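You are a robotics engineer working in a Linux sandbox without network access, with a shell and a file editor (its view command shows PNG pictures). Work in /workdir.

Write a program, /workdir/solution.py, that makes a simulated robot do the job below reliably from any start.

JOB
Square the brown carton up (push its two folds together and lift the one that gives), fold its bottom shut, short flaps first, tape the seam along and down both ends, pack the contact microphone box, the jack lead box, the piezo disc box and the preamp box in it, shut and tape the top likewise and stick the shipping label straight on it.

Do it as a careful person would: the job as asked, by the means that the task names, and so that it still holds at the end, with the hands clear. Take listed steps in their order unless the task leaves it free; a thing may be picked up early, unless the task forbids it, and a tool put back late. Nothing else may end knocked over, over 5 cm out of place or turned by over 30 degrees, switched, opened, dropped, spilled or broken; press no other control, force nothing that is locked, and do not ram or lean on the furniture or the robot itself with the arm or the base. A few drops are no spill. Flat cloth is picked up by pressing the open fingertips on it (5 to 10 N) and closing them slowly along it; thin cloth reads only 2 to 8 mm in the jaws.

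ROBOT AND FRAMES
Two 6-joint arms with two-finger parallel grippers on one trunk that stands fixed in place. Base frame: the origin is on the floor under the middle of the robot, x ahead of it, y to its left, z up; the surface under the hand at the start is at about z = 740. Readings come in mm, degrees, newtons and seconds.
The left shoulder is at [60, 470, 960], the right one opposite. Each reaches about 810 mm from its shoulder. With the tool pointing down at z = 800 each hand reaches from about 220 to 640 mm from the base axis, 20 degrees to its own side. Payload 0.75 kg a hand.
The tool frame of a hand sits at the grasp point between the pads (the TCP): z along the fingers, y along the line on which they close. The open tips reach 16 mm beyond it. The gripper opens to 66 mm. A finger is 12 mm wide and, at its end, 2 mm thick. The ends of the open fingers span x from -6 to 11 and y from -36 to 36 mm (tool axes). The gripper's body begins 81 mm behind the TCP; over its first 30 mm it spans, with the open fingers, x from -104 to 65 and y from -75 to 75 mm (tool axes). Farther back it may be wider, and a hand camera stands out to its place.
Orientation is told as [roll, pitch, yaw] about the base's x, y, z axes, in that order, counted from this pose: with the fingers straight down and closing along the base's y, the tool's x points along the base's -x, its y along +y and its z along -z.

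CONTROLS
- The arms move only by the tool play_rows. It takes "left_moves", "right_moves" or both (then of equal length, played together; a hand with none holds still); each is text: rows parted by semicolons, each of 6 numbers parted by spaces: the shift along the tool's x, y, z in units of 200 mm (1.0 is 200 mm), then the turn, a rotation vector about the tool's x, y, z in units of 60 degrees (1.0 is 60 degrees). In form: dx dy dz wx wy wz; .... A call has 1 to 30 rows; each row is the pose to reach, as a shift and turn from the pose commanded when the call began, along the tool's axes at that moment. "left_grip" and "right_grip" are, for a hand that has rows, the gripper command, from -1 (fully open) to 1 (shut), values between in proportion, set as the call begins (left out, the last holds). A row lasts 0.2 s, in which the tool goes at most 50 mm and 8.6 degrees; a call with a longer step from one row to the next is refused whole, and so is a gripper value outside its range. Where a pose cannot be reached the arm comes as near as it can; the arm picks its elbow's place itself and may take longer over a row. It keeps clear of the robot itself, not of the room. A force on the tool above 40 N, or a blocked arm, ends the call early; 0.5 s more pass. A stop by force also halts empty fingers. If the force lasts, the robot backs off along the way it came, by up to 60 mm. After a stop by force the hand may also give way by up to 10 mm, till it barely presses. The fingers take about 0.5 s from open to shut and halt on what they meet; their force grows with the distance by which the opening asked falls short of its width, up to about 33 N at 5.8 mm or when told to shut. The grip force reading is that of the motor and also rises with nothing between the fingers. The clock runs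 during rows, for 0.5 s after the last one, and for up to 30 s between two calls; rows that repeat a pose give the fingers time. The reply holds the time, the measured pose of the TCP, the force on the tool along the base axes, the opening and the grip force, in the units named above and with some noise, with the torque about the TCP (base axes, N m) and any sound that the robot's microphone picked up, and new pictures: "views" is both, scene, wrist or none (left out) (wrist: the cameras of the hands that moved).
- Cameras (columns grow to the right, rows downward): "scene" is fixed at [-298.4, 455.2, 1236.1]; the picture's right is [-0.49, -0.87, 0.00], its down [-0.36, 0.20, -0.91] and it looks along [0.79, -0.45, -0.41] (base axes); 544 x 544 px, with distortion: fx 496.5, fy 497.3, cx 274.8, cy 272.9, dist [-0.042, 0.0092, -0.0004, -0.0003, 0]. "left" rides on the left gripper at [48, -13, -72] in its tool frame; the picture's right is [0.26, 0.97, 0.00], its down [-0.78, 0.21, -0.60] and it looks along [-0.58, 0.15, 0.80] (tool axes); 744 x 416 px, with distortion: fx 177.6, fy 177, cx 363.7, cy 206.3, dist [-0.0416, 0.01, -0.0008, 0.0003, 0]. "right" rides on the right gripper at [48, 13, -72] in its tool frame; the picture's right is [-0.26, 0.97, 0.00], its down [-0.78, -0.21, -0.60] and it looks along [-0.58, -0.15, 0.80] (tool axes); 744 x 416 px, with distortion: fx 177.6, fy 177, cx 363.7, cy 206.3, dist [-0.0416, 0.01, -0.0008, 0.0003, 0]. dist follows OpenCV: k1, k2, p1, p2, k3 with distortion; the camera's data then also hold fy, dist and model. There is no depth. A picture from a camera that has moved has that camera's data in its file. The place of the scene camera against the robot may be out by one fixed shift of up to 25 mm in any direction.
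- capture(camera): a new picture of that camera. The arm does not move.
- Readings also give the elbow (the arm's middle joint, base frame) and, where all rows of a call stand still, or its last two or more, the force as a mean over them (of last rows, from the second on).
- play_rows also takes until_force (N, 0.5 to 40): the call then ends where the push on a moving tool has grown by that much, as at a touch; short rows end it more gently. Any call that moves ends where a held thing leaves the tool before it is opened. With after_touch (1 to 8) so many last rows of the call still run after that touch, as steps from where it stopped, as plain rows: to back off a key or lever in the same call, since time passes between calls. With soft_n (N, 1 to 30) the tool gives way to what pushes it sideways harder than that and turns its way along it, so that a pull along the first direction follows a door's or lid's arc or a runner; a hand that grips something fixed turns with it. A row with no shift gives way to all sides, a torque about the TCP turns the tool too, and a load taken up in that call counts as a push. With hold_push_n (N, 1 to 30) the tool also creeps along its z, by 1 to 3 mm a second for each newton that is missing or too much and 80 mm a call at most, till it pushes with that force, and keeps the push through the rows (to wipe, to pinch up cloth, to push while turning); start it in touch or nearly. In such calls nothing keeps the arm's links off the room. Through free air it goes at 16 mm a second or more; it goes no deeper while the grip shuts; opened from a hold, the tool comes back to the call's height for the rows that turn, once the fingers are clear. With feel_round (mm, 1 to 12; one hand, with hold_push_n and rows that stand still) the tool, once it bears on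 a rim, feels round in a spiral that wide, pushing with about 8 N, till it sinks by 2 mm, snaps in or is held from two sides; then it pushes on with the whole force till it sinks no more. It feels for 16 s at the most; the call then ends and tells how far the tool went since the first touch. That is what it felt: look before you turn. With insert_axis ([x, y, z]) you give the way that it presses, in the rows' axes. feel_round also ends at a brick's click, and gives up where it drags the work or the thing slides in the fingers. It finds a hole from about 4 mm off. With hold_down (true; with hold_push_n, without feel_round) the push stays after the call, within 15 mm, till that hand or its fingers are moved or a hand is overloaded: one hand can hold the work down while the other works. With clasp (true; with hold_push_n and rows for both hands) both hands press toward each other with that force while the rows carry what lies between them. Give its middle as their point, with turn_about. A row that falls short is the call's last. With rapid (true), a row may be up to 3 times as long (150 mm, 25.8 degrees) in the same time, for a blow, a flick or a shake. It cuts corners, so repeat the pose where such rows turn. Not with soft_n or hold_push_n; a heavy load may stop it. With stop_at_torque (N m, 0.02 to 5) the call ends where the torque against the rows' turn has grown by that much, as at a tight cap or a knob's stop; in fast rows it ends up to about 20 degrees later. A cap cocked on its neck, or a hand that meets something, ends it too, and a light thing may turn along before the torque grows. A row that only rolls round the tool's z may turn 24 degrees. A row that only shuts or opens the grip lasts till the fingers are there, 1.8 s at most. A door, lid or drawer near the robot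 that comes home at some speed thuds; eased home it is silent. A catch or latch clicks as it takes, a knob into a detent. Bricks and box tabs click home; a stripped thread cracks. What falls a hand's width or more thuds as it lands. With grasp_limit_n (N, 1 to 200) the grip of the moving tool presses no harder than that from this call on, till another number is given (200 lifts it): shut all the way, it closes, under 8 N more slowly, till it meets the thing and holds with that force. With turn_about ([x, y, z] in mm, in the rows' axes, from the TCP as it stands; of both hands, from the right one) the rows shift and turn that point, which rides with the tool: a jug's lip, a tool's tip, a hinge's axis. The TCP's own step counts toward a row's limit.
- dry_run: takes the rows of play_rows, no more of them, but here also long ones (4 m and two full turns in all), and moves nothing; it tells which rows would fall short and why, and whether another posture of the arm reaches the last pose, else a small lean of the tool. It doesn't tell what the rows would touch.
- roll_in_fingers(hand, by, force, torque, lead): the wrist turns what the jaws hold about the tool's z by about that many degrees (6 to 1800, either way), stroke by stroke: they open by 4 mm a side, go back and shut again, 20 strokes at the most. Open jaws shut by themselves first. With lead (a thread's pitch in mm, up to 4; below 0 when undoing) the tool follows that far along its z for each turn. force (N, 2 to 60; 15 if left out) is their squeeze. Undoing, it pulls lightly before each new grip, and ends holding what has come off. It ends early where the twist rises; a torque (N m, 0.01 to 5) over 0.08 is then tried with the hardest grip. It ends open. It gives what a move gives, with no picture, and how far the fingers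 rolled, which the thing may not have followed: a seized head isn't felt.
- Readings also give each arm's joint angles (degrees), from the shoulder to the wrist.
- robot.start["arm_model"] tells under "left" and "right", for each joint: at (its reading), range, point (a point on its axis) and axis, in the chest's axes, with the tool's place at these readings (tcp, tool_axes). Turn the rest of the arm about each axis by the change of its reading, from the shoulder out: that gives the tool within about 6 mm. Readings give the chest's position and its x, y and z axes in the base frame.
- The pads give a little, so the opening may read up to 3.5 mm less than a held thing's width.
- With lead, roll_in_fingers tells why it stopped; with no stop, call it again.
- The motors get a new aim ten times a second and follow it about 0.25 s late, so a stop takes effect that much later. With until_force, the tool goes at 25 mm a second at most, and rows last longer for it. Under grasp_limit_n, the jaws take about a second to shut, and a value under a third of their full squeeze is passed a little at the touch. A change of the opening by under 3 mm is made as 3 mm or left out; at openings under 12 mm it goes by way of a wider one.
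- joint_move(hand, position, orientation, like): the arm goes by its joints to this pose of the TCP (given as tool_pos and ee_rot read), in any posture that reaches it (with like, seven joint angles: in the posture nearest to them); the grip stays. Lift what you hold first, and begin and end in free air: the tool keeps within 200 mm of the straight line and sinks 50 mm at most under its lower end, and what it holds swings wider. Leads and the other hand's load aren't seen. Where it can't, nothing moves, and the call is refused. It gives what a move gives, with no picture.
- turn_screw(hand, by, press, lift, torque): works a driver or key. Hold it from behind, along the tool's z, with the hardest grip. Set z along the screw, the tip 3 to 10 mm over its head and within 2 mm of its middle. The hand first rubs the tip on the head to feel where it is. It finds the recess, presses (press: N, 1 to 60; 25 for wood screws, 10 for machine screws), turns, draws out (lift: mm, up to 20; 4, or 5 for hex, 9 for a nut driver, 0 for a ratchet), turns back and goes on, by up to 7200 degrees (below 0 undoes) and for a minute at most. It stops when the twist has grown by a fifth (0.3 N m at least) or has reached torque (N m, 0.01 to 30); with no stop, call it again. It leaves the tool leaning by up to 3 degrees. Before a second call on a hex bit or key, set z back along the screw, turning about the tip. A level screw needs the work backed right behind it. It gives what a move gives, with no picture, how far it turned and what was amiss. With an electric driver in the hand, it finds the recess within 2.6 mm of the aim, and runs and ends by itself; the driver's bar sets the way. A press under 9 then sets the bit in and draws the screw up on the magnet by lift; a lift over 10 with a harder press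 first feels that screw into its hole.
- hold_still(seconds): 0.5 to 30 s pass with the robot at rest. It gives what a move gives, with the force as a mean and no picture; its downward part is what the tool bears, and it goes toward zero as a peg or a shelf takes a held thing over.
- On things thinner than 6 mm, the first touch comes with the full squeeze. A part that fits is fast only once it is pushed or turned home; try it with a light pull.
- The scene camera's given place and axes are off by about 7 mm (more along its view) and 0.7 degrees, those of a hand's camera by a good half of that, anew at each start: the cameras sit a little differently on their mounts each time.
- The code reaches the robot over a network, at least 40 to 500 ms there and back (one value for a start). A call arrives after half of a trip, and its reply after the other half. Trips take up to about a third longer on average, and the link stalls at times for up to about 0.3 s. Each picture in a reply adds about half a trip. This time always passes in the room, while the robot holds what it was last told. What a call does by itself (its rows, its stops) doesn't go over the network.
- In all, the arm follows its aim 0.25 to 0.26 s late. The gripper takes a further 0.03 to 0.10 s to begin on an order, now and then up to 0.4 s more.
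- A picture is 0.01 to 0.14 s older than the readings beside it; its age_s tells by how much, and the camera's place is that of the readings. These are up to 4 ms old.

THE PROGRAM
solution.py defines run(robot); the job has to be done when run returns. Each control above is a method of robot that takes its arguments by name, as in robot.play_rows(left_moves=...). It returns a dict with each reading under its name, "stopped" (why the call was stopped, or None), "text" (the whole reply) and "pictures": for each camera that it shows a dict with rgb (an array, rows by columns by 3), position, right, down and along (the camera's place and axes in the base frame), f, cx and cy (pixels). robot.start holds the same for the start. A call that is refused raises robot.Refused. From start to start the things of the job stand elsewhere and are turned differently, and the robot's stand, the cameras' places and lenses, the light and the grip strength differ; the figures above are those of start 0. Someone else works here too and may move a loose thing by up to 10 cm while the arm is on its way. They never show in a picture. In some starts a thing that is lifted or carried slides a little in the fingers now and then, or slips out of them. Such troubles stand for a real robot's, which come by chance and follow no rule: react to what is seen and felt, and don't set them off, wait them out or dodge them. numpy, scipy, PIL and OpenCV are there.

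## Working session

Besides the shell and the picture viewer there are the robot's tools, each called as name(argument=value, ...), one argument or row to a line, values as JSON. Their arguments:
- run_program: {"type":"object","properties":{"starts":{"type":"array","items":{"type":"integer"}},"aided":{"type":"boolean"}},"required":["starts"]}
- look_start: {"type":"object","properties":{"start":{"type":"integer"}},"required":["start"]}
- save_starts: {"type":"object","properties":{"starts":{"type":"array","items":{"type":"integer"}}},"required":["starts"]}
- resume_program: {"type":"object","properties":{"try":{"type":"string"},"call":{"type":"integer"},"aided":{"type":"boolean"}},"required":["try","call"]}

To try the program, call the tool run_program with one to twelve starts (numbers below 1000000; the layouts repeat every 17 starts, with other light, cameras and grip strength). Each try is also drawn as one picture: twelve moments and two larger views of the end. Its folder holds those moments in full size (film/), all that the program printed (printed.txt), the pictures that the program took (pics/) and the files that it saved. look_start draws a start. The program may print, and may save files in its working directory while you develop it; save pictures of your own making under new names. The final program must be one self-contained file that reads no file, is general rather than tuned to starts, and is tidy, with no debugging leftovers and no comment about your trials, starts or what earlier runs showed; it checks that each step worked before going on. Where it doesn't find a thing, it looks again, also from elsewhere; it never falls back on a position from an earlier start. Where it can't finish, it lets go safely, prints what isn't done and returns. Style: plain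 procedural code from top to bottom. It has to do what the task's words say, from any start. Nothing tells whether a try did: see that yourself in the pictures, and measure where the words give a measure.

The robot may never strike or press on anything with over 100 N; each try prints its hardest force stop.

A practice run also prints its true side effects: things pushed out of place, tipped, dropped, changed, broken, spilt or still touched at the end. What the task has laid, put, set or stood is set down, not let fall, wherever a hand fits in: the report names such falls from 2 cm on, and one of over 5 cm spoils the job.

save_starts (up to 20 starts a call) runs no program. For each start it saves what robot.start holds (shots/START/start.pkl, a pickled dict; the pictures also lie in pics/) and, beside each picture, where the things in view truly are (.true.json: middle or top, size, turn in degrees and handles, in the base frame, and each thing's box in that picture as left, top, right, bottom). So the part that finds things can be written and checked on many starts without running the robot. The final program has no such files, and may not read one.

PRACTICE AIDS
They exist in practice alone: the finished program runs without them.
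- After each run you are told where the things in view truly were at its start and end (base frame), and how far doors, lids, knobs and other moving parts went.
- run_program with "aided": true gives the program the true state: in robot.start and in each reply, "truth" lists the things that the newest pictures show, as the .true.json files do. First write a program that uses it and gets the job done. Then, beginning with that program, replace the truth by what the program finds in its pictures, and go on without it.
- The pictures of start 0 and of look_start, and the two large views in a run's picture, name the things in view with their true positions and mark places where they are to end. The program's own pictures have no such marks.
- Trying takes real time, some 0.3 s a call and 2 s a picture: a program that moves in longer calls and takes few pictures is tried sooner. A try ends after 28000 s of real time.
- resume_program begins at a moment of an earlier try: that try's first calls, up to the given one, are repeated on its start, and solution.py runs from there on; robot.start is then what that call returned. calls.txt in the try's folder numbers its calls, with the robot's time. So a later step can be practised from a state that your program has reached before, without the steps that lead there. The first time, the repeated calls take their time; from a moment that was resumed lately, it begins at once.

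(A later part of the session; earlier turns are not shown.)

```bash
cd /workdir; cat src/4route.py src/5see.py
```

```text
# ---------------------------------------------------------------- moves through free air

FINGER_BALLS = V((3, 2, 12, 6), (2, 6, -2, 9), (0, 11, -20, 14), (-6, 15, -48, 16), (18, 15, -52, 16), (2, 14, -70, 18))
HAND_BALLS = V(*[(0, y, -96, 26) for y in (-56, -28, 0, 28, 56)], (-83, 0, -104, 32), (-45, 0, -110, 20),
               (30, 0, -100, 20), (0, 0, -135, 38), (0, 0, -170, 36), (0, 0, -200, 40))
FIXTURES = [(block(3000, 3000, 100), V(0, 0, TABLE - 50), np.eye(3)), (block(550, 1400, 200), V(-100, 0, 738), np.eye(3)),
            (drum(85, 250), V(60, 470, 920), np.eye(3)), (drum(85, 250), V(60, -470, 920), np.eye(3))]
SIDE_WALL = (block(3000, 100, 2000), V(0, -688, 1000), np.eye(3))
CLEARANCE = 18


def camera_place(h):
    return V(48, -13 * SIDE[h], -72)


def balls(h, q, width=None):
    """Balls (x, y, z, radius) that cover a hand, what it holds and its arm."""
    elbow, wrist, p, R = chain(h, q)
    finger = FINGER_BALLS + V(0, (opening(h) if width is None else width) / 2, 0, 0)
    hand = np.vstack([finger, finger * V(1, -1, 1, 1), HAND_BALLS, np.r_[camera_place(h), 22], S["held"][h]])
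    corner = shoulder(h) + 300 * about_z(-SIDE[h] * q[0]) @ V(sind(q[1]), 0, cosd(q[1]))
    arm = between([wrist, elbow], 6) + [corner] + between([corner, shoulder(h)], 6)[:2]
    return np.vstack([np.c_[p + hand[:, :3] @ R.T, hand[:, 3]], np.c_[arm, np.full(len(arm), 42)]])


def obstacles(props=True):
    parts = FIXTURES + (S["props"] + [SIDE_WALL]) * props
    return planes(parts + [part for name in WORLD for part in parts_of(name, WORLD[name])])


def gaps(ours, solids):
    """The distance from a set of balls to each of the solids."""
    normals, offsets, firsts = solids
    return (np.maximum.reduceat(ours[:, :3] @ normals.T - offsets, firsts, axis=1) - ours[:, 3:]).min(axis=0)


def apart(ours, theirs):
    return (np.linalg.norm(ours[:, None, :3] - theirs[:, :3], axis=2) - ours[:, 3:] - theirs[:, 3]).min()


def joint_steps(h, a, b):
    poses = [fk(h, a + (b - a) * t) for t in np.linspace(0, 1, 9)]
    pace = 0.7 if S["holding"][h] else 1
    return int(max(np.abs(b - a).max() / 8, *(steps(u, v, 36 / 8, 7 / 8) for u, v in zip(poses, poses[1:]))) / pace) + 1


def route(h, goal, width, beside):
    """Joint angles along a free way to the goal, while the other arm stands at `beside`; None if there is none."""
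    solids, theirs, start = obstacles(), balls(other(h), beside), S["q"][h]

    def room(q):
        ours = balls(h, q, width)
        return np.r_[gaps(ours, solids), apart(ours, theirs) - 10]

    if room(goal)[-1] < 0:
        return None
    need = np.minimum(np.minimum(room(start), room(goal)), CLEARANCE) - 2
    chance = np.random.default_rng(0)
    for attempt in range(400):
        stops = [start, goal]
        if attempt:
            size = 30 + min(attempt, 200)
            stops[1:1] = [ik(h, shifted(fk(h, q), size * (0.6 * chance.normal(size=3) + V(-0.2, 0.3 * SIDE[h], 1))), q) for q in stops]
            if any(q is None or q[2] < min(start[2], goal[2], 45) for q in stops):
                continue
            stops[1:3] = [q + chance.normal(size=6) * attempt / 12 for q in stops[1:3]]
        plan = [a + (b - a) * t for a, b in zip(stops, stops[1:]) for t in eased(joint_steps(h, a, b))]
        if all(allowed(h, q) and np.all(room(q) >= need) for q in plan):
            return plan
    return None


def schedule(goals, widths):
    """Plans that bring the arms to their goals, together or else one after the other; None if there are none."""
    if len(goals) == 2:
        plans = {h: route(h, goals[h], widths[h], goals[other(h)]) for h in HANDS}
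        if all(plans.values()):
            n = max(map(len, plans.values()))
            plans = {h: [S["q"][h]] + plan + plan[-1:] * (n - len(plan)) for h, plan in plans.items()}
            room = [apart(*(balls(h, plans[h][i], widths[h]) for h in HANDS)) for i in range(n + 1)]
            if min(room) >= min(room[0], room[-1], 2 * CLEARANCE) - 2:
                return [{h: plan[1:] for h, plan in plans.items()}]
    for order in (list(goals), list(goals)[::-1]):
        besides = (S["q"][other(order[0])], goals[order[0]])
        turns = [{h: route(h, goals[h], widths[h], beside)} for h, beside in zip(order, besides)]
        if all(plan for plans in turns for plan in plans.values()):
            return turns
    return None


def swing(goals, grips=None):
    """Take one or both arms through free air to the given joint angles."""
    grips = grips or {}
    if any(q is None for q in goals.values()):
        raise Failed("an arm has no posture for the next step")
    widths = {h: max(opening(h), grips.get(h, 0)) for h in HANDS}
    for attempt in range(4):
        for h in goals:
            if not S["anchored"][h]:
                anchor(h)
            S["trim"][h], S["push"][h] = np.zeros(6), ZERO
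        turns = schedule(goals, widths)
        for h in HANDS:
            if turns is None and len(goals) == 2:
                for plans in schedule({h: parked(h)}, widths) or []:
                    drive(plans)
                turns = schedule(goals, widths)
        if turns is None:
            raise Failed("there is no free way for the arms")
        if all(drive(plans, {h: grips[h] for h in plans if h in grips}) for plans in turns):
            astray = [h for h in goals if norm(where(h)[0] - aim(h)[0]) > 24 or angle_between(where(h)[1], aim(h)[1]) > 5]
            if attempt > 1 or not astray:
                return
            log("  ASTRAY %s" % [(h, lag(h).round(), round(angle_between(where(h)[1], aim(h)[1]))) for h in astray])  #dbg
            for h in astray:
                resync(h)
    raise Failed("an arm is stopped on its way")


def reach(paths, grips=None):
    """Swing to the first pose of each path, in a posture that serves the whole path."""
    swing({h: posture(h, path) for h, path in paths.items()}, grips)


def viewpoint(h, beside, target, distance, azimuth=0, elevation=70, roll=0):
    """Joint angles for a look at the target, from as near the wanted direction as the arm can get.

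    The azimuth counts from the arm's shoulder toward the far side of the table. The other arm stands at `beside`.
    """
    home, solids, theirs = bearing(shoulder(h) - target), obstacles(), balls(other(h), beside, 66)
    for lower, share, more in ((a, b, c) for b in (1, 0.5, 0) for c in (0, 50, 100) for a in range(0, 36, 5)):
        up = elevation - lower
        away = heading(home - SIDE[h] * azimuth * share) * cosd(up) + EZ * sind(up)
        R = frame(-away, heading(home) - 0.5 * EZ) @ about_z(roll * SIDE[h] * share) @ frame(V(-0.22, 0.06 * SIDE[h], 1), EX).T
        q = posture(h, [(target + (distance + more) * away - R @ camera_place(h), R)])
        if q is not None and q[2] > 35:
            ours = balls(h, q, 66)
            if gaps(ours, solids).min() > CLEARANCE and apart(ours, theirs) > 50:
                return q
    return None


def turn_to(views):
    """Bring the hands' cameras to their views, each given by the arguments of viewpoint."""
    goals = {}
    for h, view in views.items():
        q = viewpoint(h, goals.get(other(h), parked(other(h)) if other(h) in views else S["q"][other(h)]), *view)
        goals[h] = parked(h) if q is None else q
    swing(goals)


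def parked(h):
    return branches(h, (V(340, 330 * SIDE[h], 1000), frame(-EZ, -EX)))[0]


# ---------------------------------------------------------------- seeing

HUES = {"carton": [(36, 16, 0.16, 1)], "gun": [(0, 13, 0.3, 1), (29, 10, 0.58, 1), (27, 14, 0.13, 0.4)],
        "contact microphone box": [(148, 28, 0.2, 1)], "jack lead box": [(212, 22, 0.27, 1)],
        "piezo disc box": [(53, 11, 0.42, 1)], "preamp box": [(357, 16, 0.2, 1)]}
OPPONENTS = V((0.12, 0.2, 0.06), (1, -1, 0), (0.5, 0.5, -1))


def ramp(x, low, high):
    return np.clip((x - low) / (high - low), 0, 1)


def likeness(name, rgb):
    """From 0 to 1, how much each pixel of a picture has the thing's colour."""
    hue, saturation, value = np.moveaxis(cv2.cvtColor(rgb.astype(np.float32), cv2.COLOR_RGB2HSV), -1, 0)
    if name == "label":
        return ramp(value, 130, 200) * ramp(saturation, 0.25, 0.13)
    saturation = saturation * (1 + ramp(value, 225, 250))
    shades = [weight * ramp(np.abs(wrap(hue - middle)), 1.4 * width, 0.8 * width) * ramp(saturation, 0.7 * least, 1.3 * least)
              for middle, width, least, weight in HUES[name]]
    return ramp(value, 12, 35) * np.max(shades, axis=0)


def eye(view):
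    """The calibrated place and axes of the camera that took a view."""
    c = view["camera"]
    p, R = fk(c, view["arms"][c][0] + S["offset"][c]) if c in HANDS else (ZERO, np.eye(3))
    place, axes = S["seat"][c]
    return p + R @ (place + S["mount"][c][:3]), R @ axes @ spin(S["mount"][c][3:])


def project(view, points):
    p, R = eye(view)
    local = (points - p) @ R
    x, y = np.moveaxis(np.clip(local[..., :2] / np.maximum(local[..., 2:], 1e-3), -3, 3), -1, 0)
    (k1, k2, p1, p2, k3), r2, K = view["dist"], x * x + y * y, view["lens"]
    gain = 1 + r2 * (k1 + r2 * (k2 + r2 * k3))
    return np.stack([K[0, 2] + K[0, 0] * (x * gain + 2 * p1 * x * y + p2 * (r2 + 2 * x * x)),
                     K[1, 2] + K[1, 1] * (y * gain + 2 * p2 * x * y + p1 * (r2 + 2 * y * y))], axis=-1)


def rays(view, pixels):
    flat = cv2.undistortPoints(pixels.reshape(-1, 1, 2).astype(float), view["lens"], view["dist"])[:, 0]
    ways = np.c_[flat, np.ones(len(flat))] @ eye(view)[1].T
    return ways / np.linalg.norm(ways, axis=1)[:, None]


def sample(image, pixels, outside=0):
    return cv2.remap(image, pixels.astype(np.float32), None, cv2.INTER_LINEAR, borderValue=outside)


def cast(origin, ways, solids):
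    """How far each ray goes before it meets one of the solids."""
    normals, offsets, firsts = solids
    slope = ways @ normals.T + 1e-12
    t = (offsets - normals @ origin) / slope
    enter = np.maximum.reduceat(np.where(slope < 0, t, -1e9), firsts, axis=1)
    leave = np.minimum.reduceat(np.where(slope > 0, t, 1e9), firsts, axis=1)
    return np.where((enter < leave) & (enter > 0), enter, 1e4).min(axis=1)


def mask(view):
    """Note how far each pixel of a view sees before the robot is in the way; gives the pixels that see the table."""
    size = view["rgb"].shape
    grid = np.mgrid[1.5:size[0]:4, 1.5:size[1]:4][::-1].transpose(1, 2, 0)
    origin, ways, body, parts = eye(view)[0], rays(view, grid), [], FIXTURES[1:]
    for h, (angles, width) in view["arms"].items():
        parts += finger_parts(fk(h, angles + S["offset"][h]), width)
        if h != view["camera"]:
            body += list(balls(h, angles + S["offset"][h], width)[2 * len(FINGER_BALLS):] - np.r_[origin, -5])
    body = np.array(body)
    along = ways @ body[:, :3].T
    meets = (along > 0) & (np.sum(body[:, :3] ** 2, axis=1) - along ** 2 < body[:, 3] ** 2)
    free = np.minimum(np.where(meets, along, 1e4).min(axis=1), cast(origin, ways, planes(parts)))
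    view["free"] = cv2.resize(cv2.erode(free.reshape(grid.shape[:2]), np.ones((3, 3))), size[1::-1],
                              interpolation=cv2.INTER_NEAREST).astype(np.float32)
    return grid.reshape(-1, 2)[cast(origin, ways, planes(FIXTURES[:1])) < free]


def snap(camera):
    """A picture, white-balanced on the grey mat, with what it takes to place its camera."""
    reply = S["robot"].capture(camera=camera)
    picture = reply["pictures"][camera]
    if camera not in S["seat"]:
        p, R = reading(camera) if camera in HANDS else (ZERO, np.eye(3))
        S["seat"][camera] = (R.T @ (picture["position"] - p),
                             R.T @ np.column_stack([picture["right"], picture["down"], picture["along"]]))
    view = dict(camera=camera, arms={h: (motors(h), opening(h)) for h in HANDS},
                rgb=np.array(picture["rgb"], np.float32), dist=np.array(picture.get("dist", np.zeros(5)), float),
                lens=V((picture["f"], 0, picture["cx"]), (0, picture.get("fy", picture["f"]), picture["cy"]), (0, 0, 1)))
    columns, rows = mask(view).astype(int).T
    colours = view["rgb"][rows, columns]
    grey = colours[(np.ptp(colours, axis=1) < 0.27 * colours.max(axis=1)) & (colours.max(axis=1) < 240)
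                   & (colours.min(axis=1) > 70) & (colours[:, 2] > 0.87 * colours[:, 0])]
    S["cast"].setdefault(camera, [np.ones((1, 3))]).append(grey / grey.mean(axis=1, keepdims=True))
    view["rgb"] /= np.median(np.vstack(S["cast"][camera][:12]), axis=0)
    view["free"] *= camera not in S["blind"]
    keep_shot(camera, reply)  #dbg
    return view


def contour(name, view, alone=False):
    """The edge points of a thing that a view shows as the border of a coloured face.

    Gives their numbers, their pixels, the way out of the face, and whether the thing ends there.
    """
    parts, origin = parts_of(name, WORLD[name]), eye(view)[0]
    points = edge_points(parts)
    ways = np.vstack([shape["ways"] @ R.T for shape, p, R in parts])
    normals = np.vstack([shape["normals"][shape["faces"]] @ R.T for shape, p, R in parts])
    distance = np.linalg.norm(points - origin, axis=1)
    sight = (points - origin) / distance[:, None]
    shown = (np.sum(normals * sight[:, None], axis=2) < 0) & np.vstack([shape["broad"][shape["faces"]] for shape, p, R in parts])
    pixels = project(view, points)
    if alone:
        clear = cast(origin, sight, planes(parts)) > distance - 3
    else:
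        clear = np.minimum(cast(origin, sight, obstacles(props=False)), sample(view["free"], pixels[None])[0]) > distance - 3
    ids = np.flatnonzero((shown.sum(axis=1) == 1) & clear)
    if not len(ids):
        return ids, pixels[ids], pixels[ids], clear[ids]
    pixels, outward = pixels[ids], normals[ids, shown[ids, 0].astype(int)]
    out = (project(view, points[ids] + ways[ids]) - pixels) @ V((0, 1), (-1, 0))
    out *= (np.sign(np.sum(out * (project(view, points[ids] + outward) - pixels), axis=1)) / (np.linalg.norm(out, axis=1) + 1e-9))[:, None]
    inside, outside = (cast(origin, rays(view, pixels + k * out), planes(parts)) < distance[ids] + 400 for k in (-3, 4))
    return ids[inside], pixels[inside], out[inside], ~outside[inside]


def edges_near(name, view, pixels, out, scale, span=10):
    """Across each contour point: where colour edges lie (in steps of `scale` pixels) and how well they suit."""
    across = np.arange(-span - 3, span + 4) * scale
    image = cv2.GaussianBlur(view["rgb"], (0, 0), 0.5 * scale)
    lines = pixels[:, None] + across[:, None] * out[:, None]
    beside = (out @ V((0, 1), (-1, 0)))[:, None] * 1.5 * scale
    colours = sum(sample(image, lines + k * beside) for k in (-1, 0, 1)) / 3
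    like, shades = likeness(name, colours), colours @ OPPONENTS.T
    step = np.linalg.norm(shades[:, 2:] - shades[:, :-2], axis=2)
    before, here, after = step[:, 1:-3], step[:, 2:-2], step[:, 3:-1]
    inside, outside = np.maximum(like[:, :-6], like[:, 1:-5]), np.minimum(like[:, 5:-1], like[:, 6:])
    seen = sample(view["free"], lines) > 150
    suit = (here > before) * (here >= after) * here / (here + 15) * inside * (1 - 0.65 * outside) * seen[:, :-6] * seen[:, 6:]
    return np.arange(-span, span + 1) + np.clip(0.5 * (after - before) / (2 * here - after - before + 1e-6), -0.5, 0.5), suit


def refine(names, views, unknowns, scales):
    """Fit unknowns, each (holder, key, spread), so that the things' edges lie on those in the views."""
    spreads, total = V(*[spread for holder, key, spread in unknowns]), np.zeros(len(unknowns))
    for scale in scales:
        seen = [(name, view, *contour(name, view)[:3]) for name in names for view in views]
        seen = [entry for entry in seen if len(entry[2])]
        if not seen:
            return

        def across():
            points = {name: edge_points(parts_of(name, WORLD[name])) for name in names}
            return np.concatenate([np.sum((project(view, points[name][ids]) - pixels) * out, axis=1)
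                                   for name, view, ids, pixels, out in seen]) / scale

        slopes = []
        for holder, key, spread in unknowns:
            holder[key] += 0.01 * spread
            slopes.append(across() / 0.01)
            holder[key] -= 0.01 * spread
        J, change = np.transpose(slopes), np.zeros(len(unknowns))
        places, suit = map(np.vstack, zip(*[edges_near(name, view, pixels, out, scale) for name, view, ids, pixels, out in seen]))
        for width in (4.5, 3.5, 2.6, 2, 1.5, 1.2, 1.2):
            weights = suit * np.exp(-0.5 * ((places - (J @ change)[:, None]) / width) ** 2)
            weights /= (weights.sum(axis=1, keepdims=True) + 0.25) * 2 * width ** 2
            change = np.linalg.solve((J.T * weights.sum(axis=1)) @ J + np.eye(len(unknowns)),
                                     J.T @ np.sum(weights * places, axis=1) - total)
        total += change
        for (holder, key, spread), amount in zip(unknowns, change * spreads):
            holder[key] += amount


def matches(name, views, scale=1):
    """For each point of a thing's visible outline, whether it lies on a suitable edge. Glare on a box's top tells nothing."""
    found, heights = [], edge_points(parts_of(name, WORLD[name]))[:, 2]
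    for view in views:
        ids, pixels, out, ends = contour(name, view)
        if ends.any():
            good = edges_near(name, view, pixels, out, scale, 2)[1].max(axis=1) > 0.15
            white = likeness("label", sample(view["rgb"], (pixels - 3 * out)[None]))[0] > 0.5
            found += list(good[ends & (good | ~(white & (heights[ids] > heights.mean() + 6) & (name in BOXES)))])
    return np.array(found)


def support(name, views):
    found = matches(name, views)
    return found.sum() / (len(found) + 6)


def try_angles(flap, views):
    """Find how far a flap has sprung back toward upright. Its present angle stays unless another suits the views clearly better."""
    c, scores = WORLD["carton"], {}
    for angle in (c[flap], *np.arange(min(c[flap], 0) - 8, max(c[flap], 0) + 9, 8)):
        c[flap] = angle
        scores.setdefault(angle, np.sum(matches("carton", views, 2) - 0.7) + (0 if scores else 4))
    c[flap] = max(scores, key=scores.get)


def search(name, views, radius, turns):
    """The places (x, y, phi) round a thing's present one where its outline best parts its colour from the rest."""
    thing, step = WORLD[name], max(radius / 22, 5)
    shifts = np.mgrid[-radius:radius + 1:step, -radius:radius + 1:step, 0:1].reshape(3, -1).T
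    maps = [cv2.GaussianBlur(np.where(view["free"] > 300, likeness(name, view["rgb"]), 0).astype(np.float32), (0, 0), 1.5)
            for view in views]
    first, found = thing["phi"], []
    for turn in turns:
        thing["phi"] = first + turn
        points, score = edge_points(parts_of(name, thing)), np.zeros(len(shifts))
        for view, like in zip(views, maps):
            origin = eye(view)[0]
            ids, pixels, out, ends = contour(name, view, alone=True)
            if ends.any():
                pick = np.flatnonzero(ends)[::1 + ends.sum() // 60]
                moved = points[ids[pick]] + shifts[:, None]
                margin = out[pick] * (1.4 * step * view["lens"][0, 0] / np.linalg.norm(moved - origin, axis=2))[..., None]
                pixels = project(view, moved)
                seen = sample(view["free"], pixels + margin) > 300
                score += np.mean(seen * (sample(like, pixels - margin) - sample(like, pixels + margin)), axis=1)
        found += [(score[i], V(thing["x"], thing["y"], thing["phi"]) + shifts[i]) for i in np.argsort(-score)[:30]]
    thing["phi"], best = first, []
    for score, place in sorted(found, key=lambda entry: -entry[0]):
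        if all(norm(place - other_place) > 25 for other_place in best):
            best.append(place)
    return best[:3]
```

```bash
cd /workdir; cat src/6find.py src/7carton.py
```

```text
# ---------------------------------------------------------------- finding things

LOOSE = dict(x=8, y=8, z=4, phi=10, roll=7, pitch=7)
FLAT = dict(x=8, y=8, z=1.5, phi=6)
LYING = dict(x=8, y=8, phi=4, theta=6)
UPRIGHT = dict(x=8, y=8, z=1, phi=5, theta=5, upper0=8, upper1=8, upper2=8, upper3=8)
SHUT = dict(x=4, y=4, phi=2, theta=3, lower0=5, lower2=5)
SPRUNG = 9
SHORT_FOLDED = dict(UPRIGHT, upper1=SPRUNG, upper3=SPRUNG)
LONG_FOLDED = dict(SHUT, x=8, y=8, phi=4, upper0=SPRUNG, upper2=SPRUNG)
CALIBRATION_VIEWS = ((280, 0, 70, 0), (250, -50, 55, -40), (270, 55, 60, 70), (300, 25, 42, -80), (250, -30, 50, 110),
                     (270, 70, 50, 0), (280, -60, 60, 40), (210, 0, 62, -110), (330, 10, 38, 25))
COVERS = {"gun": V((80, 25, 0, 58), (140, -15, 0, 36), (180, -28, 0, 32), (-45, 0, 0, 20), (-92, 0, 0, 20)),
          "label": V((-30, 0, 0, 42), (30, 0, 0, 42))}
OTHER_VIEWS = ((300, 0, 70), (290, -60, 55), (290, 60, 55))


def middle_of(name):
    return np.mean([p for shape, p, R in parts_of(name, WORLD[name])], axis=0)


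def unknowns_of(name, spreads):
    return [(WORLD[name], key, spread) for key, spread in spreads.items()]


def locate(name, views, spreads, radius=130):
    """Update a thing's pose from the views: near its last place, else within the radius. Tells whether it showed."""
    thing, last = WORLD[name], dict(WORLD[name])

    def attempt(**start):
        thing.update(last, **start)
        refine([name], views, unknowns_of(name, spreads), (5, 3, 2, 1, 1)["base" not in thing:])
        angles = {key: thing[key] for key in spreads if spreads[key] == SPRUNG}
        for flap in angles:
            try_angles(flap, views)
        if any(thing[flap] != angles[flap] for flap in angles):
            refine([name], views, unknowns_of(name, spreads), (3, 2, 1, 1))
        return support(name, views), dict(thing)

    tries = [attempt()]
    if "base" in thing:
        tries += [attempt(pitch=k * spreads["pitch"]) for k in (-2.2, 2.2)]
        if max(share for share, fit in tries) < 0.7:
            tries += [attempt(pitch=k * spreads["pitch"], **dict(zip("xyz", -slide * thing["base"][1][2])))
                      for slide in (10, 20, 30, 40) for k in (-2.2, 0)]
    elif tries[0][0] < 0.75 and radius:
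        thing.update(last)
        turns = range(-90, 90, 15) if name in BOXES else range(-40, 41, 8)
        tries += [attempt(x=x, y=y, phi=phi) for x, y, phi in search(name, views, radius, turns)]
    share, best = max(tries, key=lambda entry: entry[0] + 0.06 * (entry is tries[0]))
    thing.update(best)  #dbg
    report(name, views, share, len(tries))  #dbg
    thing.update(best if share > 0.55 else last)
    return share > 0.55


def look_for(name, spreads, hands=HANDS):
    """Go and look at a thing, from other sides too if need be. Tells whether it showed."""
    views = []
    for standpoint, radius in zip(OTHER_VIEWS, (130, 250, 250)):
        turn_to({h: (middle_of(name) + 30 * SIDE[h] * EY * (len(hands) - 1), *standpoint) for h in hands})
        views = views[-3:] + [snap(camera) for camera in (*hands, "scene")]
        if locate(name, views, spreads, radius):
            return True
    return False


def find(name, spreads, hands=HANDS):
    if not look_for(name, spreads, hands):
        raise Failed("the %s is not to be seen" % name)
    return WORLD[name]


def reach_for(name, spreads, paths, width):
    """Swing to the start of paths that lead to a thing. Tells whether the thing is still in its place."""
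    thing, last = WORLD[name], dict(WORLD[name])
    reach(paths, {h: width for h in paths})
    settle(paths)
    views = [snap(camera) for camera in (*paths, "scene")]
    if not locate(name, views, spreads):
        log("  unseen: support %.2f of %d" % (support(name, views), len(matches(name, views))))  #dbg
        return np.sum(matches(name, views) - 0.3) > -8
    if norm([thing[key] - last[key] for key in ("x", "y", "phi")]) > 9:
        log("  MOVED %s" % np.round([thing[key] - last[key] for key in ("x", "y", "phi")]))  #dbg
        return False
    thing.update(last)
    return True


def take(h, name, way, grasp):
    """Note that a hand takes a thing up. The way is a pair of tool poses, at the thing's place and above it."""
    S["origin"].setdefault(name, (way, WORLD.pop(name)))
    carry(h, name, grasp)


def carry(h, name, grasp):
    """Note that a hand holds a thing, at the pose `grasp` in the tool's frame."""
    (p, R), cover = grasp, COVERS.get(name, V((0, 0, 0, 48)))
    S["holding"][h], S["grasp"][h], S["held"][h] = name, grasp, np.c_[p + cover[:, :3] @ R.T, cover[:, 3]]
    if name == "gun":
        S["load"][h], S["contact"][h] = (3.5, p + R @ V(70, 16, 0)), p + R @ ROLLER


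def empty(h):
    S["holding"][h], S["held"][h], S["load"][h], S["contact"][h] = None, np.zeros((0, 4)), (0.0, ZERO), 16 * EZ


def release(h, z=None):
    """Note that a thing has left a hand and lies below it, with its middle at the height z or else as high as at first."""
    name, (p, R), (place, axes) = S["holding"][h], where(h), S["grasp"][h]
    WORLD[name] = dict(zip("xy", p + R @ place), z=z or S["origin"][name][1]["z"], phi=bearing(R @ axes[:, 0]), roll=0, pitch=0)
    empty(h)


def lay_back(h):
    """Lay what a hand holds down where it lay at first."""
    way, first = S["origin"][S["holding"][h]]
    down, above = (shifted(pose, pose_of(first)[0] - way[0][1] @ S["grasp"][h][0] - way[0][0]) for pose in way)
    near, close = line(down, above, (0.5, 0.1))
    reach({h: [above, down]})
    go({h: near}, 12)
    settle([h])
    go({h: close}, 8)
    release(h)
    go({h: shifted(down, -2 * EZ)}, 5)
    show("laid back", [h])  #dbg
    grip([h], opening(h) + 32, grasp_limit_n=200)
    go({h: near}, 12)


def holds(h, width):
    return abs(opening(h) - width + 1) < 4


def bring(h, pose):
    """The tool pose that brings what the hand holds to a pose."""
    p, R = S["grasp"][h]
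    return pose[0] - pose[1] @ R.T @ p, pose[1] @ R.T


def look_in_hand(h, name, spreads, cameras):
    """Measure how a thing sits in the hand. Tells whether it showed."""
    (p, R), (place, axes) = where(h), S["grasp"][h]
    WORLD[name] = dict(base=(p + R @ place, R @ axes), x=0, y=0, z=0, phi=0, roll=0, pitch=0)
    empty(h)
    shown = locate(name, [snap(camera) for camera in cameras], spreads, 0)
    place, axes = pose_of(WORLD.pop(name))
    carry(h, name, (R.T @ (place - p), R.T @ axes))
    return shown


def mount_unknowns(camera):
    spreads = np.repeat((4, 0.3) if camera in HANDS else (12, 0.7), 3)
    return [(S["mount"][camera], i, spread) for i, spread in enumerate(spreads)]


def fit_arms(views):
    """Fit the joints' offsets and the hand cameras' mounts to many views of the flat carton. Tells whether the views then agree."""
    unknowns = unknowns_of("carton", dict(x=15, y=15, phi=5))
    for h in HANDS:
        S["offset"][h][:] = S["mount"][h][:] = 0
        unknowns += [(S["offset"][h], i, spread) for i, spread in enumerate((1, 0.5, 0.5, 3, 2, 3))] + mount_unknowns(h)
    for scales in ((6, 4, 3, 2), (1, 1, 1)):
        refine(["carton"], views, unknowns, scales)
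        for view in views:
            mask(view)
    log("  arms %s" % np.sort([support("carton", [view]) for view in views])[:5].round(2))  #dbg
    return np.percentile([support("carton", [view]) for view in views], 15) > 0.6


def fit_scene(view):
    """Shift and turn the scene camera till it shows the flat carton where that lies. Tells whether it does."""
    mount, fits = S["mount"]["scene"], []
    mount[:] = 0
    p, R = eye(view)
    way = middle_of("carton") - p
    for x, y, phi in search("carton", [view], 260, [0]):
        seen = unit(V(x, y, TABLE + CARD) - p)
        mount[:] = np.r_[way - norm(way) * seen, np.degrees(R.T @ np.cross(seen, unit(way)))] / 2
        refine(["carton"], [view], mount_unknowns("scene"), (4, 3, 2, 1, 1))
        fits.append((support("carton", [view]), list(mount)))
    share, mount[:] = max(fits)
    log("  scene %.2f %s" % (share, mount.round(1)))  #dbg
    return share > 0.55


def calibrate():
    """Find the flat carton, and calibrate the arms and the cameras on it."""
    S["props"] = [(block(600, 1400, 160), V(500, 0, TABLE), np.eye(3))]
    c = WORLD["carton"] = dict(x=450, y=0, z=0, phi=90, theta=2, tilt=0, **flaps("upper", 0, 0, 0, 0), **flaps("lower", 0, 0, 0, 0))
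    swing({h: parked(h) for h in HANDS}, {h: 66 for h in HANDS})
    scene = snap("scene")
    for standpoint in OTHER_VIEWS:
        turn_to({h: (middle_of("carton") + 30 * SIDE[h] * EY, *standpoint) for h in HANDS})
        views = [snap(h) for h in HANDS]
        c["x"], c["y"], c["phi"] = search("carton", views, 250, range(-20, 21, 10))[0]
        target = middle_of("carton")
        S["props"][1:] = [(LEAFLET, level(target, TABLE), np.eye(3))]
        for i in range(len(CALIBRATION_VIEWS)):
            turn_to({h: (target + 70 * SIDE[h] * EY, *CALIBRATION_VIEWS[i - 3 * (h == "left")]) for h in HANDS[::(-1) ** i]})
            views += [snap(h) for h in HANDS]
        agree = fit_arms(views)
        for h in HANDS:
            resync(h)
        if agree:
            break
    else:
        raise Failed("the cameras do not agree on the carton")
    S["props"][1:] = [(LEAFLET, level(middle_of("carton"), TABLE), np.eye(3))]
    S["blind"] = [] if fit_scene(scene) else ["scene"]


def survey():
    """Find the boxes on the carton's left, and the tape gun and the label on its right."""
    target, views = middle_of("carton"), []
    for standpoint in OTHER_VIEWS:
        turn_to({"left": (target + 330 * EY, *standpoint), "right": (target - 360 * EY + 30 * EZ, *standpoint)})
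        views += [snap(h) for h in HANDS]
    views.append(snap("scene"))
    S["props"] = S["props"][1:]
    guesses = [(name, 310, TABLE + 6 + size[2] / 2, LOOSE) for name, size in BOXES.items()]
    for name, aside, z, spreads in guesses + [("gun", -290, TABLE + 29, FLAT), ("label", -430, TABLE + 75, FLAT)]:
        WORLD[name] = dict(x=target[0], y=target[1] + aside, z=z, phi=0, roll=0, pitch=0)
        if not locate(name, views, spreads, 230):
            find(name, spreads, HANDS[aside < 0:][:1])
    label = WORLD["label"]
    S["props"].append((block(118, 120, 148), level(middle_of("label"), TABLE) + 26 * heading(label["phi"]), about_z(label["phi"])))


# ---------------------------------------------------------------- squaring and folding the carton

BENCH = (385.0, -25.0)
PLACE = (379.0, -36.0, 140.0)


def glide(poses, keys, n=6, pushes=None, **options):
    """Move the hands through poses(*key) along the keys; pushes(*key) gives the forces wanted at each key."""
    paths = [poses(*key) for key in between(keys, n)]
    forces = [pushes(*key) for key in between(keys, n)] if pushes else None
    return play({h: [entry[h] for entry in paths] for h in paths[0]}, push=forces, **options)


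def withdraw(hands, by):
    """Let go of any push and move the hands away, and toward their shoulders where the reach demands it."""
    goals = {}
    for h in hands:
        resync(h)
        home = unit(level(shoulder(h) - aim(h)[0]))
        choices = [shifted(aim(h), by + back * home) for back in (0, 10, 25, 50)]
        goals[h] = next((goal for goal in choices if follow(h, line(aim(h), goal, evenly(8)), S["q"][h])), aim(h))
    go(goals, 15)


def paths_of(poses, keys):
    return {h: [poses(*key)[h] for key in keys] for h in poses(*keys[0])}


def headroom(paths, width, *but):
    """How far the hands, without their fingers, keep from the room and the things along the paths; -99 if out of reach."""
    plans, solids = {h: trace(h, path) for h, path in paths.items()}, planes(FIXTURES + things_about(*but))
    if not all(plans.values()):
        return -99
    return min(gaps(balls(h, q, width)[2 * len(FINGER_BALLS):], solids).min() for h, plan in plans.items() for q in plan)


def things_about(*but):
    return S["props"] + [SIDE_WALL] + [part for name in WORLD if name not in but for part in parts_of(name, WORLD[name])]


def finger_room(pose, width, *but):
    """How far the fingers keep from the things at a pose."""
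    return distance_between(finger_parts(pose, width), things_about(*but))


def spread_tube(force):
    """Push the two folds together, lift the right one and, if it gives, swing it well up so that the tube stays open."""
    c = WORLD["carton"]
    u, w, flat = heading(c["phi"]), heading(c["phi"] - 90), c["theta"]
    corner = V(c["x"], c["y"], TABLE) - (LONG - SHORT * cosd(flat)) / 2 * u
    edges = {"left": V(-1.5, 0, 16), "right": V(-5.5, 0, 4)}

    def poses(lane, theta, gap, lift, lean_left, lean_right, *forces):
        left = frame(-u * sind(lean_left) - EZ * cosd(lean_left), u)
        right = frame(u * sind(lean_right) - EZ * cosd(lean_right), -u)
        foot = corner + lane * w + lift * EZ
        return {"left": (foot + (LONG + gap) * u + 10 * sind(lean_left) * EZ - left @ edges["left"], left),
                "right": (foot - (SHORT * cosd(theta) + gap) * u + (7 + SHORT * sind(theta)) * EZ - right @ edges["right"], right)}

    def pushes(*key):
        return {"left": -key[-2] * u - key[-1] * EZ, "right": key[-2] * u}

    def room(lane):
        return min(finger_room(pose, 0, "carton") for pose in poses(lane, flat, 5, 0, 25, -2).values())

    def span():
        return norm(np.subtract(*[where(h)[0] + where(h)[1] @ edges[h] for h in HANDS]))

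    lane = max(range(-36, 37, 6), key=lambda lane: min(room(lane), 10) - abs(lane) / 20)
    log("lane %d room %.0f" % (lane, room(lane)))  #dbg
    down, push, lift, swing_up, back = ([(lane, *key) for key in keys] for keys in (
        [(flat, 5, 70, 25, -2, 0, 0), (flat, 5, 14, 25, -2, 0, 0)],
        [(flat, 5, 0, 25, -2, 0, 2), (flat, 0, 0, 25, -2, 4, 4), (flat, 0, 0, 25, -2, force, 5)],
        [(flat + 4, 0, 0, 25, -2, force, 5), (flat + 10, 0, 0, 25, -2, force, 5), (flat + 24, 0, 0, 25, -2, 0.6 * force, 4)],
        [(48, 0, 0, 27, 3, 5, 3), (66, 0, 0, 30, 8, 2, 2), (44, 0, 0, 27, 3, 0, 0), (22, 0, 0, 25, -2, 0, 0), (22, 6, 10, 25, -2, 0, 0)],
        [(flat, 0, 0, 25, -2, 5, 2), (flat, 3, 0, 25, -2, 0, 0)]))
    if not reach_for("carton", LYING, paths_of(poses, down + push + lift + swing_up), 0):
        return
    glide(poses, down, 5)
    settle(HANDS)
    if glide(poses, down[-1:] + push, 4, pushes) and span() > LONG + SHORT - 8:
        before = span()
        show("pushed %.1f" % before)  #dbg
        if glide(poses, push[-1:] + lift, 5, pushes):
            show("lifted %.1f" % span())  #dbg
            gave = 4 < before - span() < 30
            glide(poses, lift[-1:] + (swing_up if gave else back), 6, pushes)
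            if gave:
                c.update(zip("xy", corner + (LONG - SHORT * cosd(20)) / 2 * u), theta=20)
    withdraw(HANDS, 70 * EZ)


def stand_up():
    """Pinch the upper layer's near flap and swing the tube upright about its far end."""
    c = WORLD["carton"]
    start, height = V(c["x"], c["y"], TABLE) + (DEEP / 2 + FLAP) * heading(c["phi"] - 90), 5 + SHORT * sind(c["theta"])
    end = V(BENCH[0] - 25, np.clip(c["y"], -62, BENCH[1]), TABLE)

    def poses(tilt, lift, back):
        share = (tilt / 90) ** 2
        R = about_z((c["phi"] - 90) * (1 - share))
        flap = R @ about_y(45 + tilt / 2)
        hinge = start + (end - start) * share + lift * EZ + R @ about_y(tilt) @ V(-DEEP - FLAP, 0, height)
        return {"right": (hinge - (FLAP - 8) * flap[:, 0] - back * R[:, 0], frame(flap @ heading(50), flap @ heading(-40)))}

    path = [(0, 10, 20), (0, -38, 20), (0, -38, 0), (0, 0, 0), (20, 6, 0), (45, 10, 0), (70, 14, 0), (90, 14, 0), (90, -2, 0)]
    log("room %.0f" % headroom(paths_of(poses, path), 62, "carton"))  #dbg
    swing({"left": parked("left")})
    if not reach_for("carton", LYING, paths_of(poses, path), 62):
        return
    if glide(poses, path[:3], 5):
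        show("in")  #dbg
        glide(poses, path[2:4], 3, grips={"right": 0})
        stay(["right"])
        show("shut")  #dbg
        if opening("right") > 1 and glide(poses, path[3:], 6):
            show("stood")  #dbg
            c.update(x=end[0] + CARD + SHORT / 2 * sind(c["theta"]), y=end[1], z=TABLE + FLAP + DEEP / 2, phi=90, tilt=90)
    grip(["right"], 40)
    withdraw(["right"], -55 * aim("right")[1][:, 2])


def twist_square(beyond):
    """Hold both short flaps, turn them past square against the creases' spring, and back."""
    c = WORLD["carton"]

    def poses(x, y, phi, theta, lift):
        out = heading(phi + theta - 90)
        return {h: (V(x, y, c["z"] + DEEP / 2 + FLAP - 12 + lift) + SIDE[h] * (104 * heading(phi) + 1.5 * out),
                    frame(-EZ, heading(phi + theta)) @ about_y(-14 * (h == "left"))) for h in HANDS}

    now, (x, y) = (c["x"], c["y"], c["phi"], c["theta"]), BENCH
    keys = [(*now, 36), (*now, 22), (*now, 0), (*now, 10), (x, y, 90, (c["theta"] + 90) / 2, 10), (x, y, 92, 90, 10), (x, y, 95, beyond, 10),
            (x, y, 100, 88, 10), (x, y, 100, 88, -2), (x, y, 100, 88, 40)]
    if not reach_for("carton", UPRIGHT, paths_of(poses, keys), 32):
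        return
    glide(poses, keys[:3], 4)
    grip(HANDS, 0)
    show("pinched")  #dbg
    if min(map(opening, HANDS)) > 1:
        glide(poses, keys[2:7], 8)
        show("twisted")  #dbg
        glide(poses, keys[6:9], 8)
        c.update(x=x, y=y, phi=100, theta=88)
    grip(HANDS, 40)
    go({h: shifted(aim(h), 40 * EZ) for h in HANDS}, 12)


def crease_short_flaps(place, gap):
    """Fold both short flaps in and pinch their creases, so that they stay down; carry the carton to (x, y, phi) by them."""
    c = WORLD["carton"]

    def poses(x, y, phi, lift, left, right, radius, width, lean):
        hands, ahead = {}, heading(phi - 90) * max(radius - 44, 0) / 150
        for h, angle in zip(HANDS, (left, right)):
            out = SIDE[h] * heading(phi)
            hinge = V(x, y, c["z"] + DEEP / 2 - 4 + lift) + LONG / 2 * out
            up, side = EZ * cosd(lean) + out * sind(lean), out * cosd(lean) - EZ * sind(lean)
            hands[h] = tip(on_flap(hinge, out, angle, radius, 4) + width / 2 * side, frame(ahead - up, heading(phi + 90)))
        return hands

    now, rest = (c["x"], c["y"], c["phi"], 0), np.minimum(V(c["upper1"], c["upper3"]) - 12, 60)
    pinch, there = (156, 156, 33, gap, 22), (*place, 0)
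    keys = [(*now, *rest, 100, 66, 25), (*now, *rest, 58, 66, 25), (*now, *(rest + 90) / 2, 52, 66, 25), (*now, 90, 90, 46, 66, 25),
            (*now, 120, 120, 40, 66, 25), (*now, *pinch), (*now[:3], 6, *pinch), (*place, 6, *pinch), (*there, *pinch),
            (*there, 110, 110, 42, 66, 25), (*there, 60, 60, 55, 66, 25), (*there, 45, 45, 85, 66, 25)]
    log("room %.0f" % headroom(paths_of(poses, keys), 66, "carton"))  #dbg
    if not reach_for("carton", UPRIGHT, paths_of(poses, keys), 66):
        return
    glide(poses, keys[:6], 5)
    grip(HANDS, gap, 4)
    show("creased")  #dbg
    glide(poses, keys[5:9], 7)
    grip(HANDS, 66, 2)
    glide(poses, keys[8:], 4)
    c.update(zip(("x", "y", "phi"), place), upper1=95, upper3=95)


def on_flap(hinge, out, angle, radius, above):
    return hinge + radius * (EZ * cosd(angle) - out * sind(angle)) + above * (out * cosd(angle) + EZ * sind(angle))


def carton_top():
    """The middle of the carton's top, the way to its left end and the way to its back."""
    c = WORLD["carton"]
    return V(c["x"], c["y"], c["z"] + DEEP / 2), heading(c["phi"]), heading(c["phi"] - 90)


def shut_long_flaps():
    """Fold the front flap with the right hand and the back flap with the left, which then holds both down.

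    The left hand first braces the back flap low down, with about the force that a flap takes. Tells whether they are shut.
    """
    top, u, v = carton_top()
    force = 5 if abs(WORLD["carton"]["upper2"]) < 18 else 2.5
    right, left = frame(v * sind(42) - EZ * cosd(42), u) @ about_y(17), frame(-EZ * cosd(40) - u * sind(40), u)

    def poses(back, back_radius, front, front_radius, *forces):
        hinge = top + (SHORT + CARD) / 2 * v
        behind = on_flap(hinge, v, back, back_radius, 2) if back > 0 else on_flap(hinge, v, back, FLAP, 2) + (back_radius - FLAP) * EZ
        return {"left": tip(behind + max(back, 0) / 3.6 * u - 33 * v + 3.5 * EZ, left),
                "right": tip(on_flap(top - (SHORT + CARD) / 2 * v, -v, front, front_radius, 4) - max(front, 0) / 5 * u
                             - 33 * (v * cosd(42) + EZ * sind(42)), right)}

    def pushes(*key):
        return {"left": -key[4] * v - key[5] * EZ, "right": key[4] * v - key[6] * EZ}

    back, front = (min(WORLD["carton"][flap], 0) - 8 for flap in ("upper0", "upper2"))
    low, first = 40 - back / 7, min(-max(back, front) / 14, 2.5)
    keys = [(back, 110, front, 115, 0, 0, 0), (back, low, front, 57, 0, 0, 0), (back * 0.6, low, front * 0.6, 57, first, 0, 0),
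            (back * 0.3, 42, front * 0.3, 57, first, 0, 0), (0, 41, 0, 57, first, 0, 0),
            (2, 40, 14, 57, force, 0, 0), (2, 40, 28, 58, force, 0, 2), (2, 40, 45, 56, 0.8 * force, 0, 4),
            (2, 40, 68, 50, 0.35 * force, 0, 5), (0, 40, 90, 45, 0.35 * force, 0, 8), (0, 57, 90, 45, 1, 0, 8),
            (14, 58, 90, 45, force + 1, 0, 8), (28, 59, 90, 45, force + 1, 2, 8), (45, 56, 90, 45, 0.8 * force, 4, 8),
            (68, 50, 90, 45, 2, 7, 8), (90, 44, 90, 45, 0, 10, 8), (90, 44, 90, 45, 0, 16, 0)]
    log("room %.0f" % headroom(paths_of(poses, keys), 66, "carton"))  #dbg
    if not reach_for("carton", UPRIGHT, paths_of(poses, keys), 66):
        return False
    glide(poses, keys[:2], 6)
    for last, key in zip(keys[1:], keys[2:]):
        if not (glide(poses, [last, key], 4, pushes) and catch_up(v)):
            withdraw(["left"], 30 * v + 65 * EZ)
            withdraw(["right"], 70 * (EZ - v))
            return False
        log("   %s lag %s" % (np.round(key[:4]), [np.round(lag(h) @ np.c_[u, v, EZ]).astype(int).tolist() for h in HANDS]) + " " + true_carton({t["name"]: t for t in S["robot"].capture(camera="scene").get("truth") or []}) if S.get("draw") else "")  #dbg
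    relax("left")
    go({"right": shifted(aim("right"), 70 * (EZ - v))}, 15)
    show("long")  #dbg
    c = WORLD["carton"]
    c.update(flaps("upper", 90, 92, 90, 92), theta=90)
    if locate("carton", [snap("right"), snap("scene")], SHUT, 0) and abs(lag("left")[2]) < 8:
        return True
    withdraw(["left"], 80 * EZ)
    return False


def hold_down(pose, force):
    """Set the left fingertips down at the pose and press."""
    path = line(aim("left"), pose, evenly(5)) + [pose] * 3
    play({"left": path}, push=[{"left": -force * share * EZ} for share in (0, 0, 0, 0, 0.15, 0.5, 0.85, 1)])
    correct("left", EZ)


def hold_long_flaps():
    """Hold long flaps that are already shut. Tells whether the hand bears on them."""
    top, u, v = carton_top()
    pose = tip(top + 25 * u + 5 * EZ, frame(-EZ * cosd(40) - u * sind(40), u))
    if not reach_for("carton", SHUT, {"left": [shifted(pose, 75 * EZ), pose]}, 66):
        return False
    go({"left": shifted(pose, 25 * EZ)}, 10)
    hold_down(pose, 16)
    if abs(lag("left")[2]) < 8:
        return True
    withdraw(["left"], 80 * EZ)
    return False


def catch_up(way):
    """Push harder, or less hard, till both hands have got as far along the way as they were aimed. Tells whether they do."""
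    for _ in range(5):
        late = [h for h in HANDS if abs(lag(h) @ way) > 5]
        if not late:
            return True
        log("     late %s" % [(h[0], round(lag(h) @ way)) for h in late])  #dbg
        for h in late:
            correct(h, EZ)
        if not stay(HANDS, 2):
            return False
    return max(abs(lag(h) @ way) for h in HANDS) < 9
```

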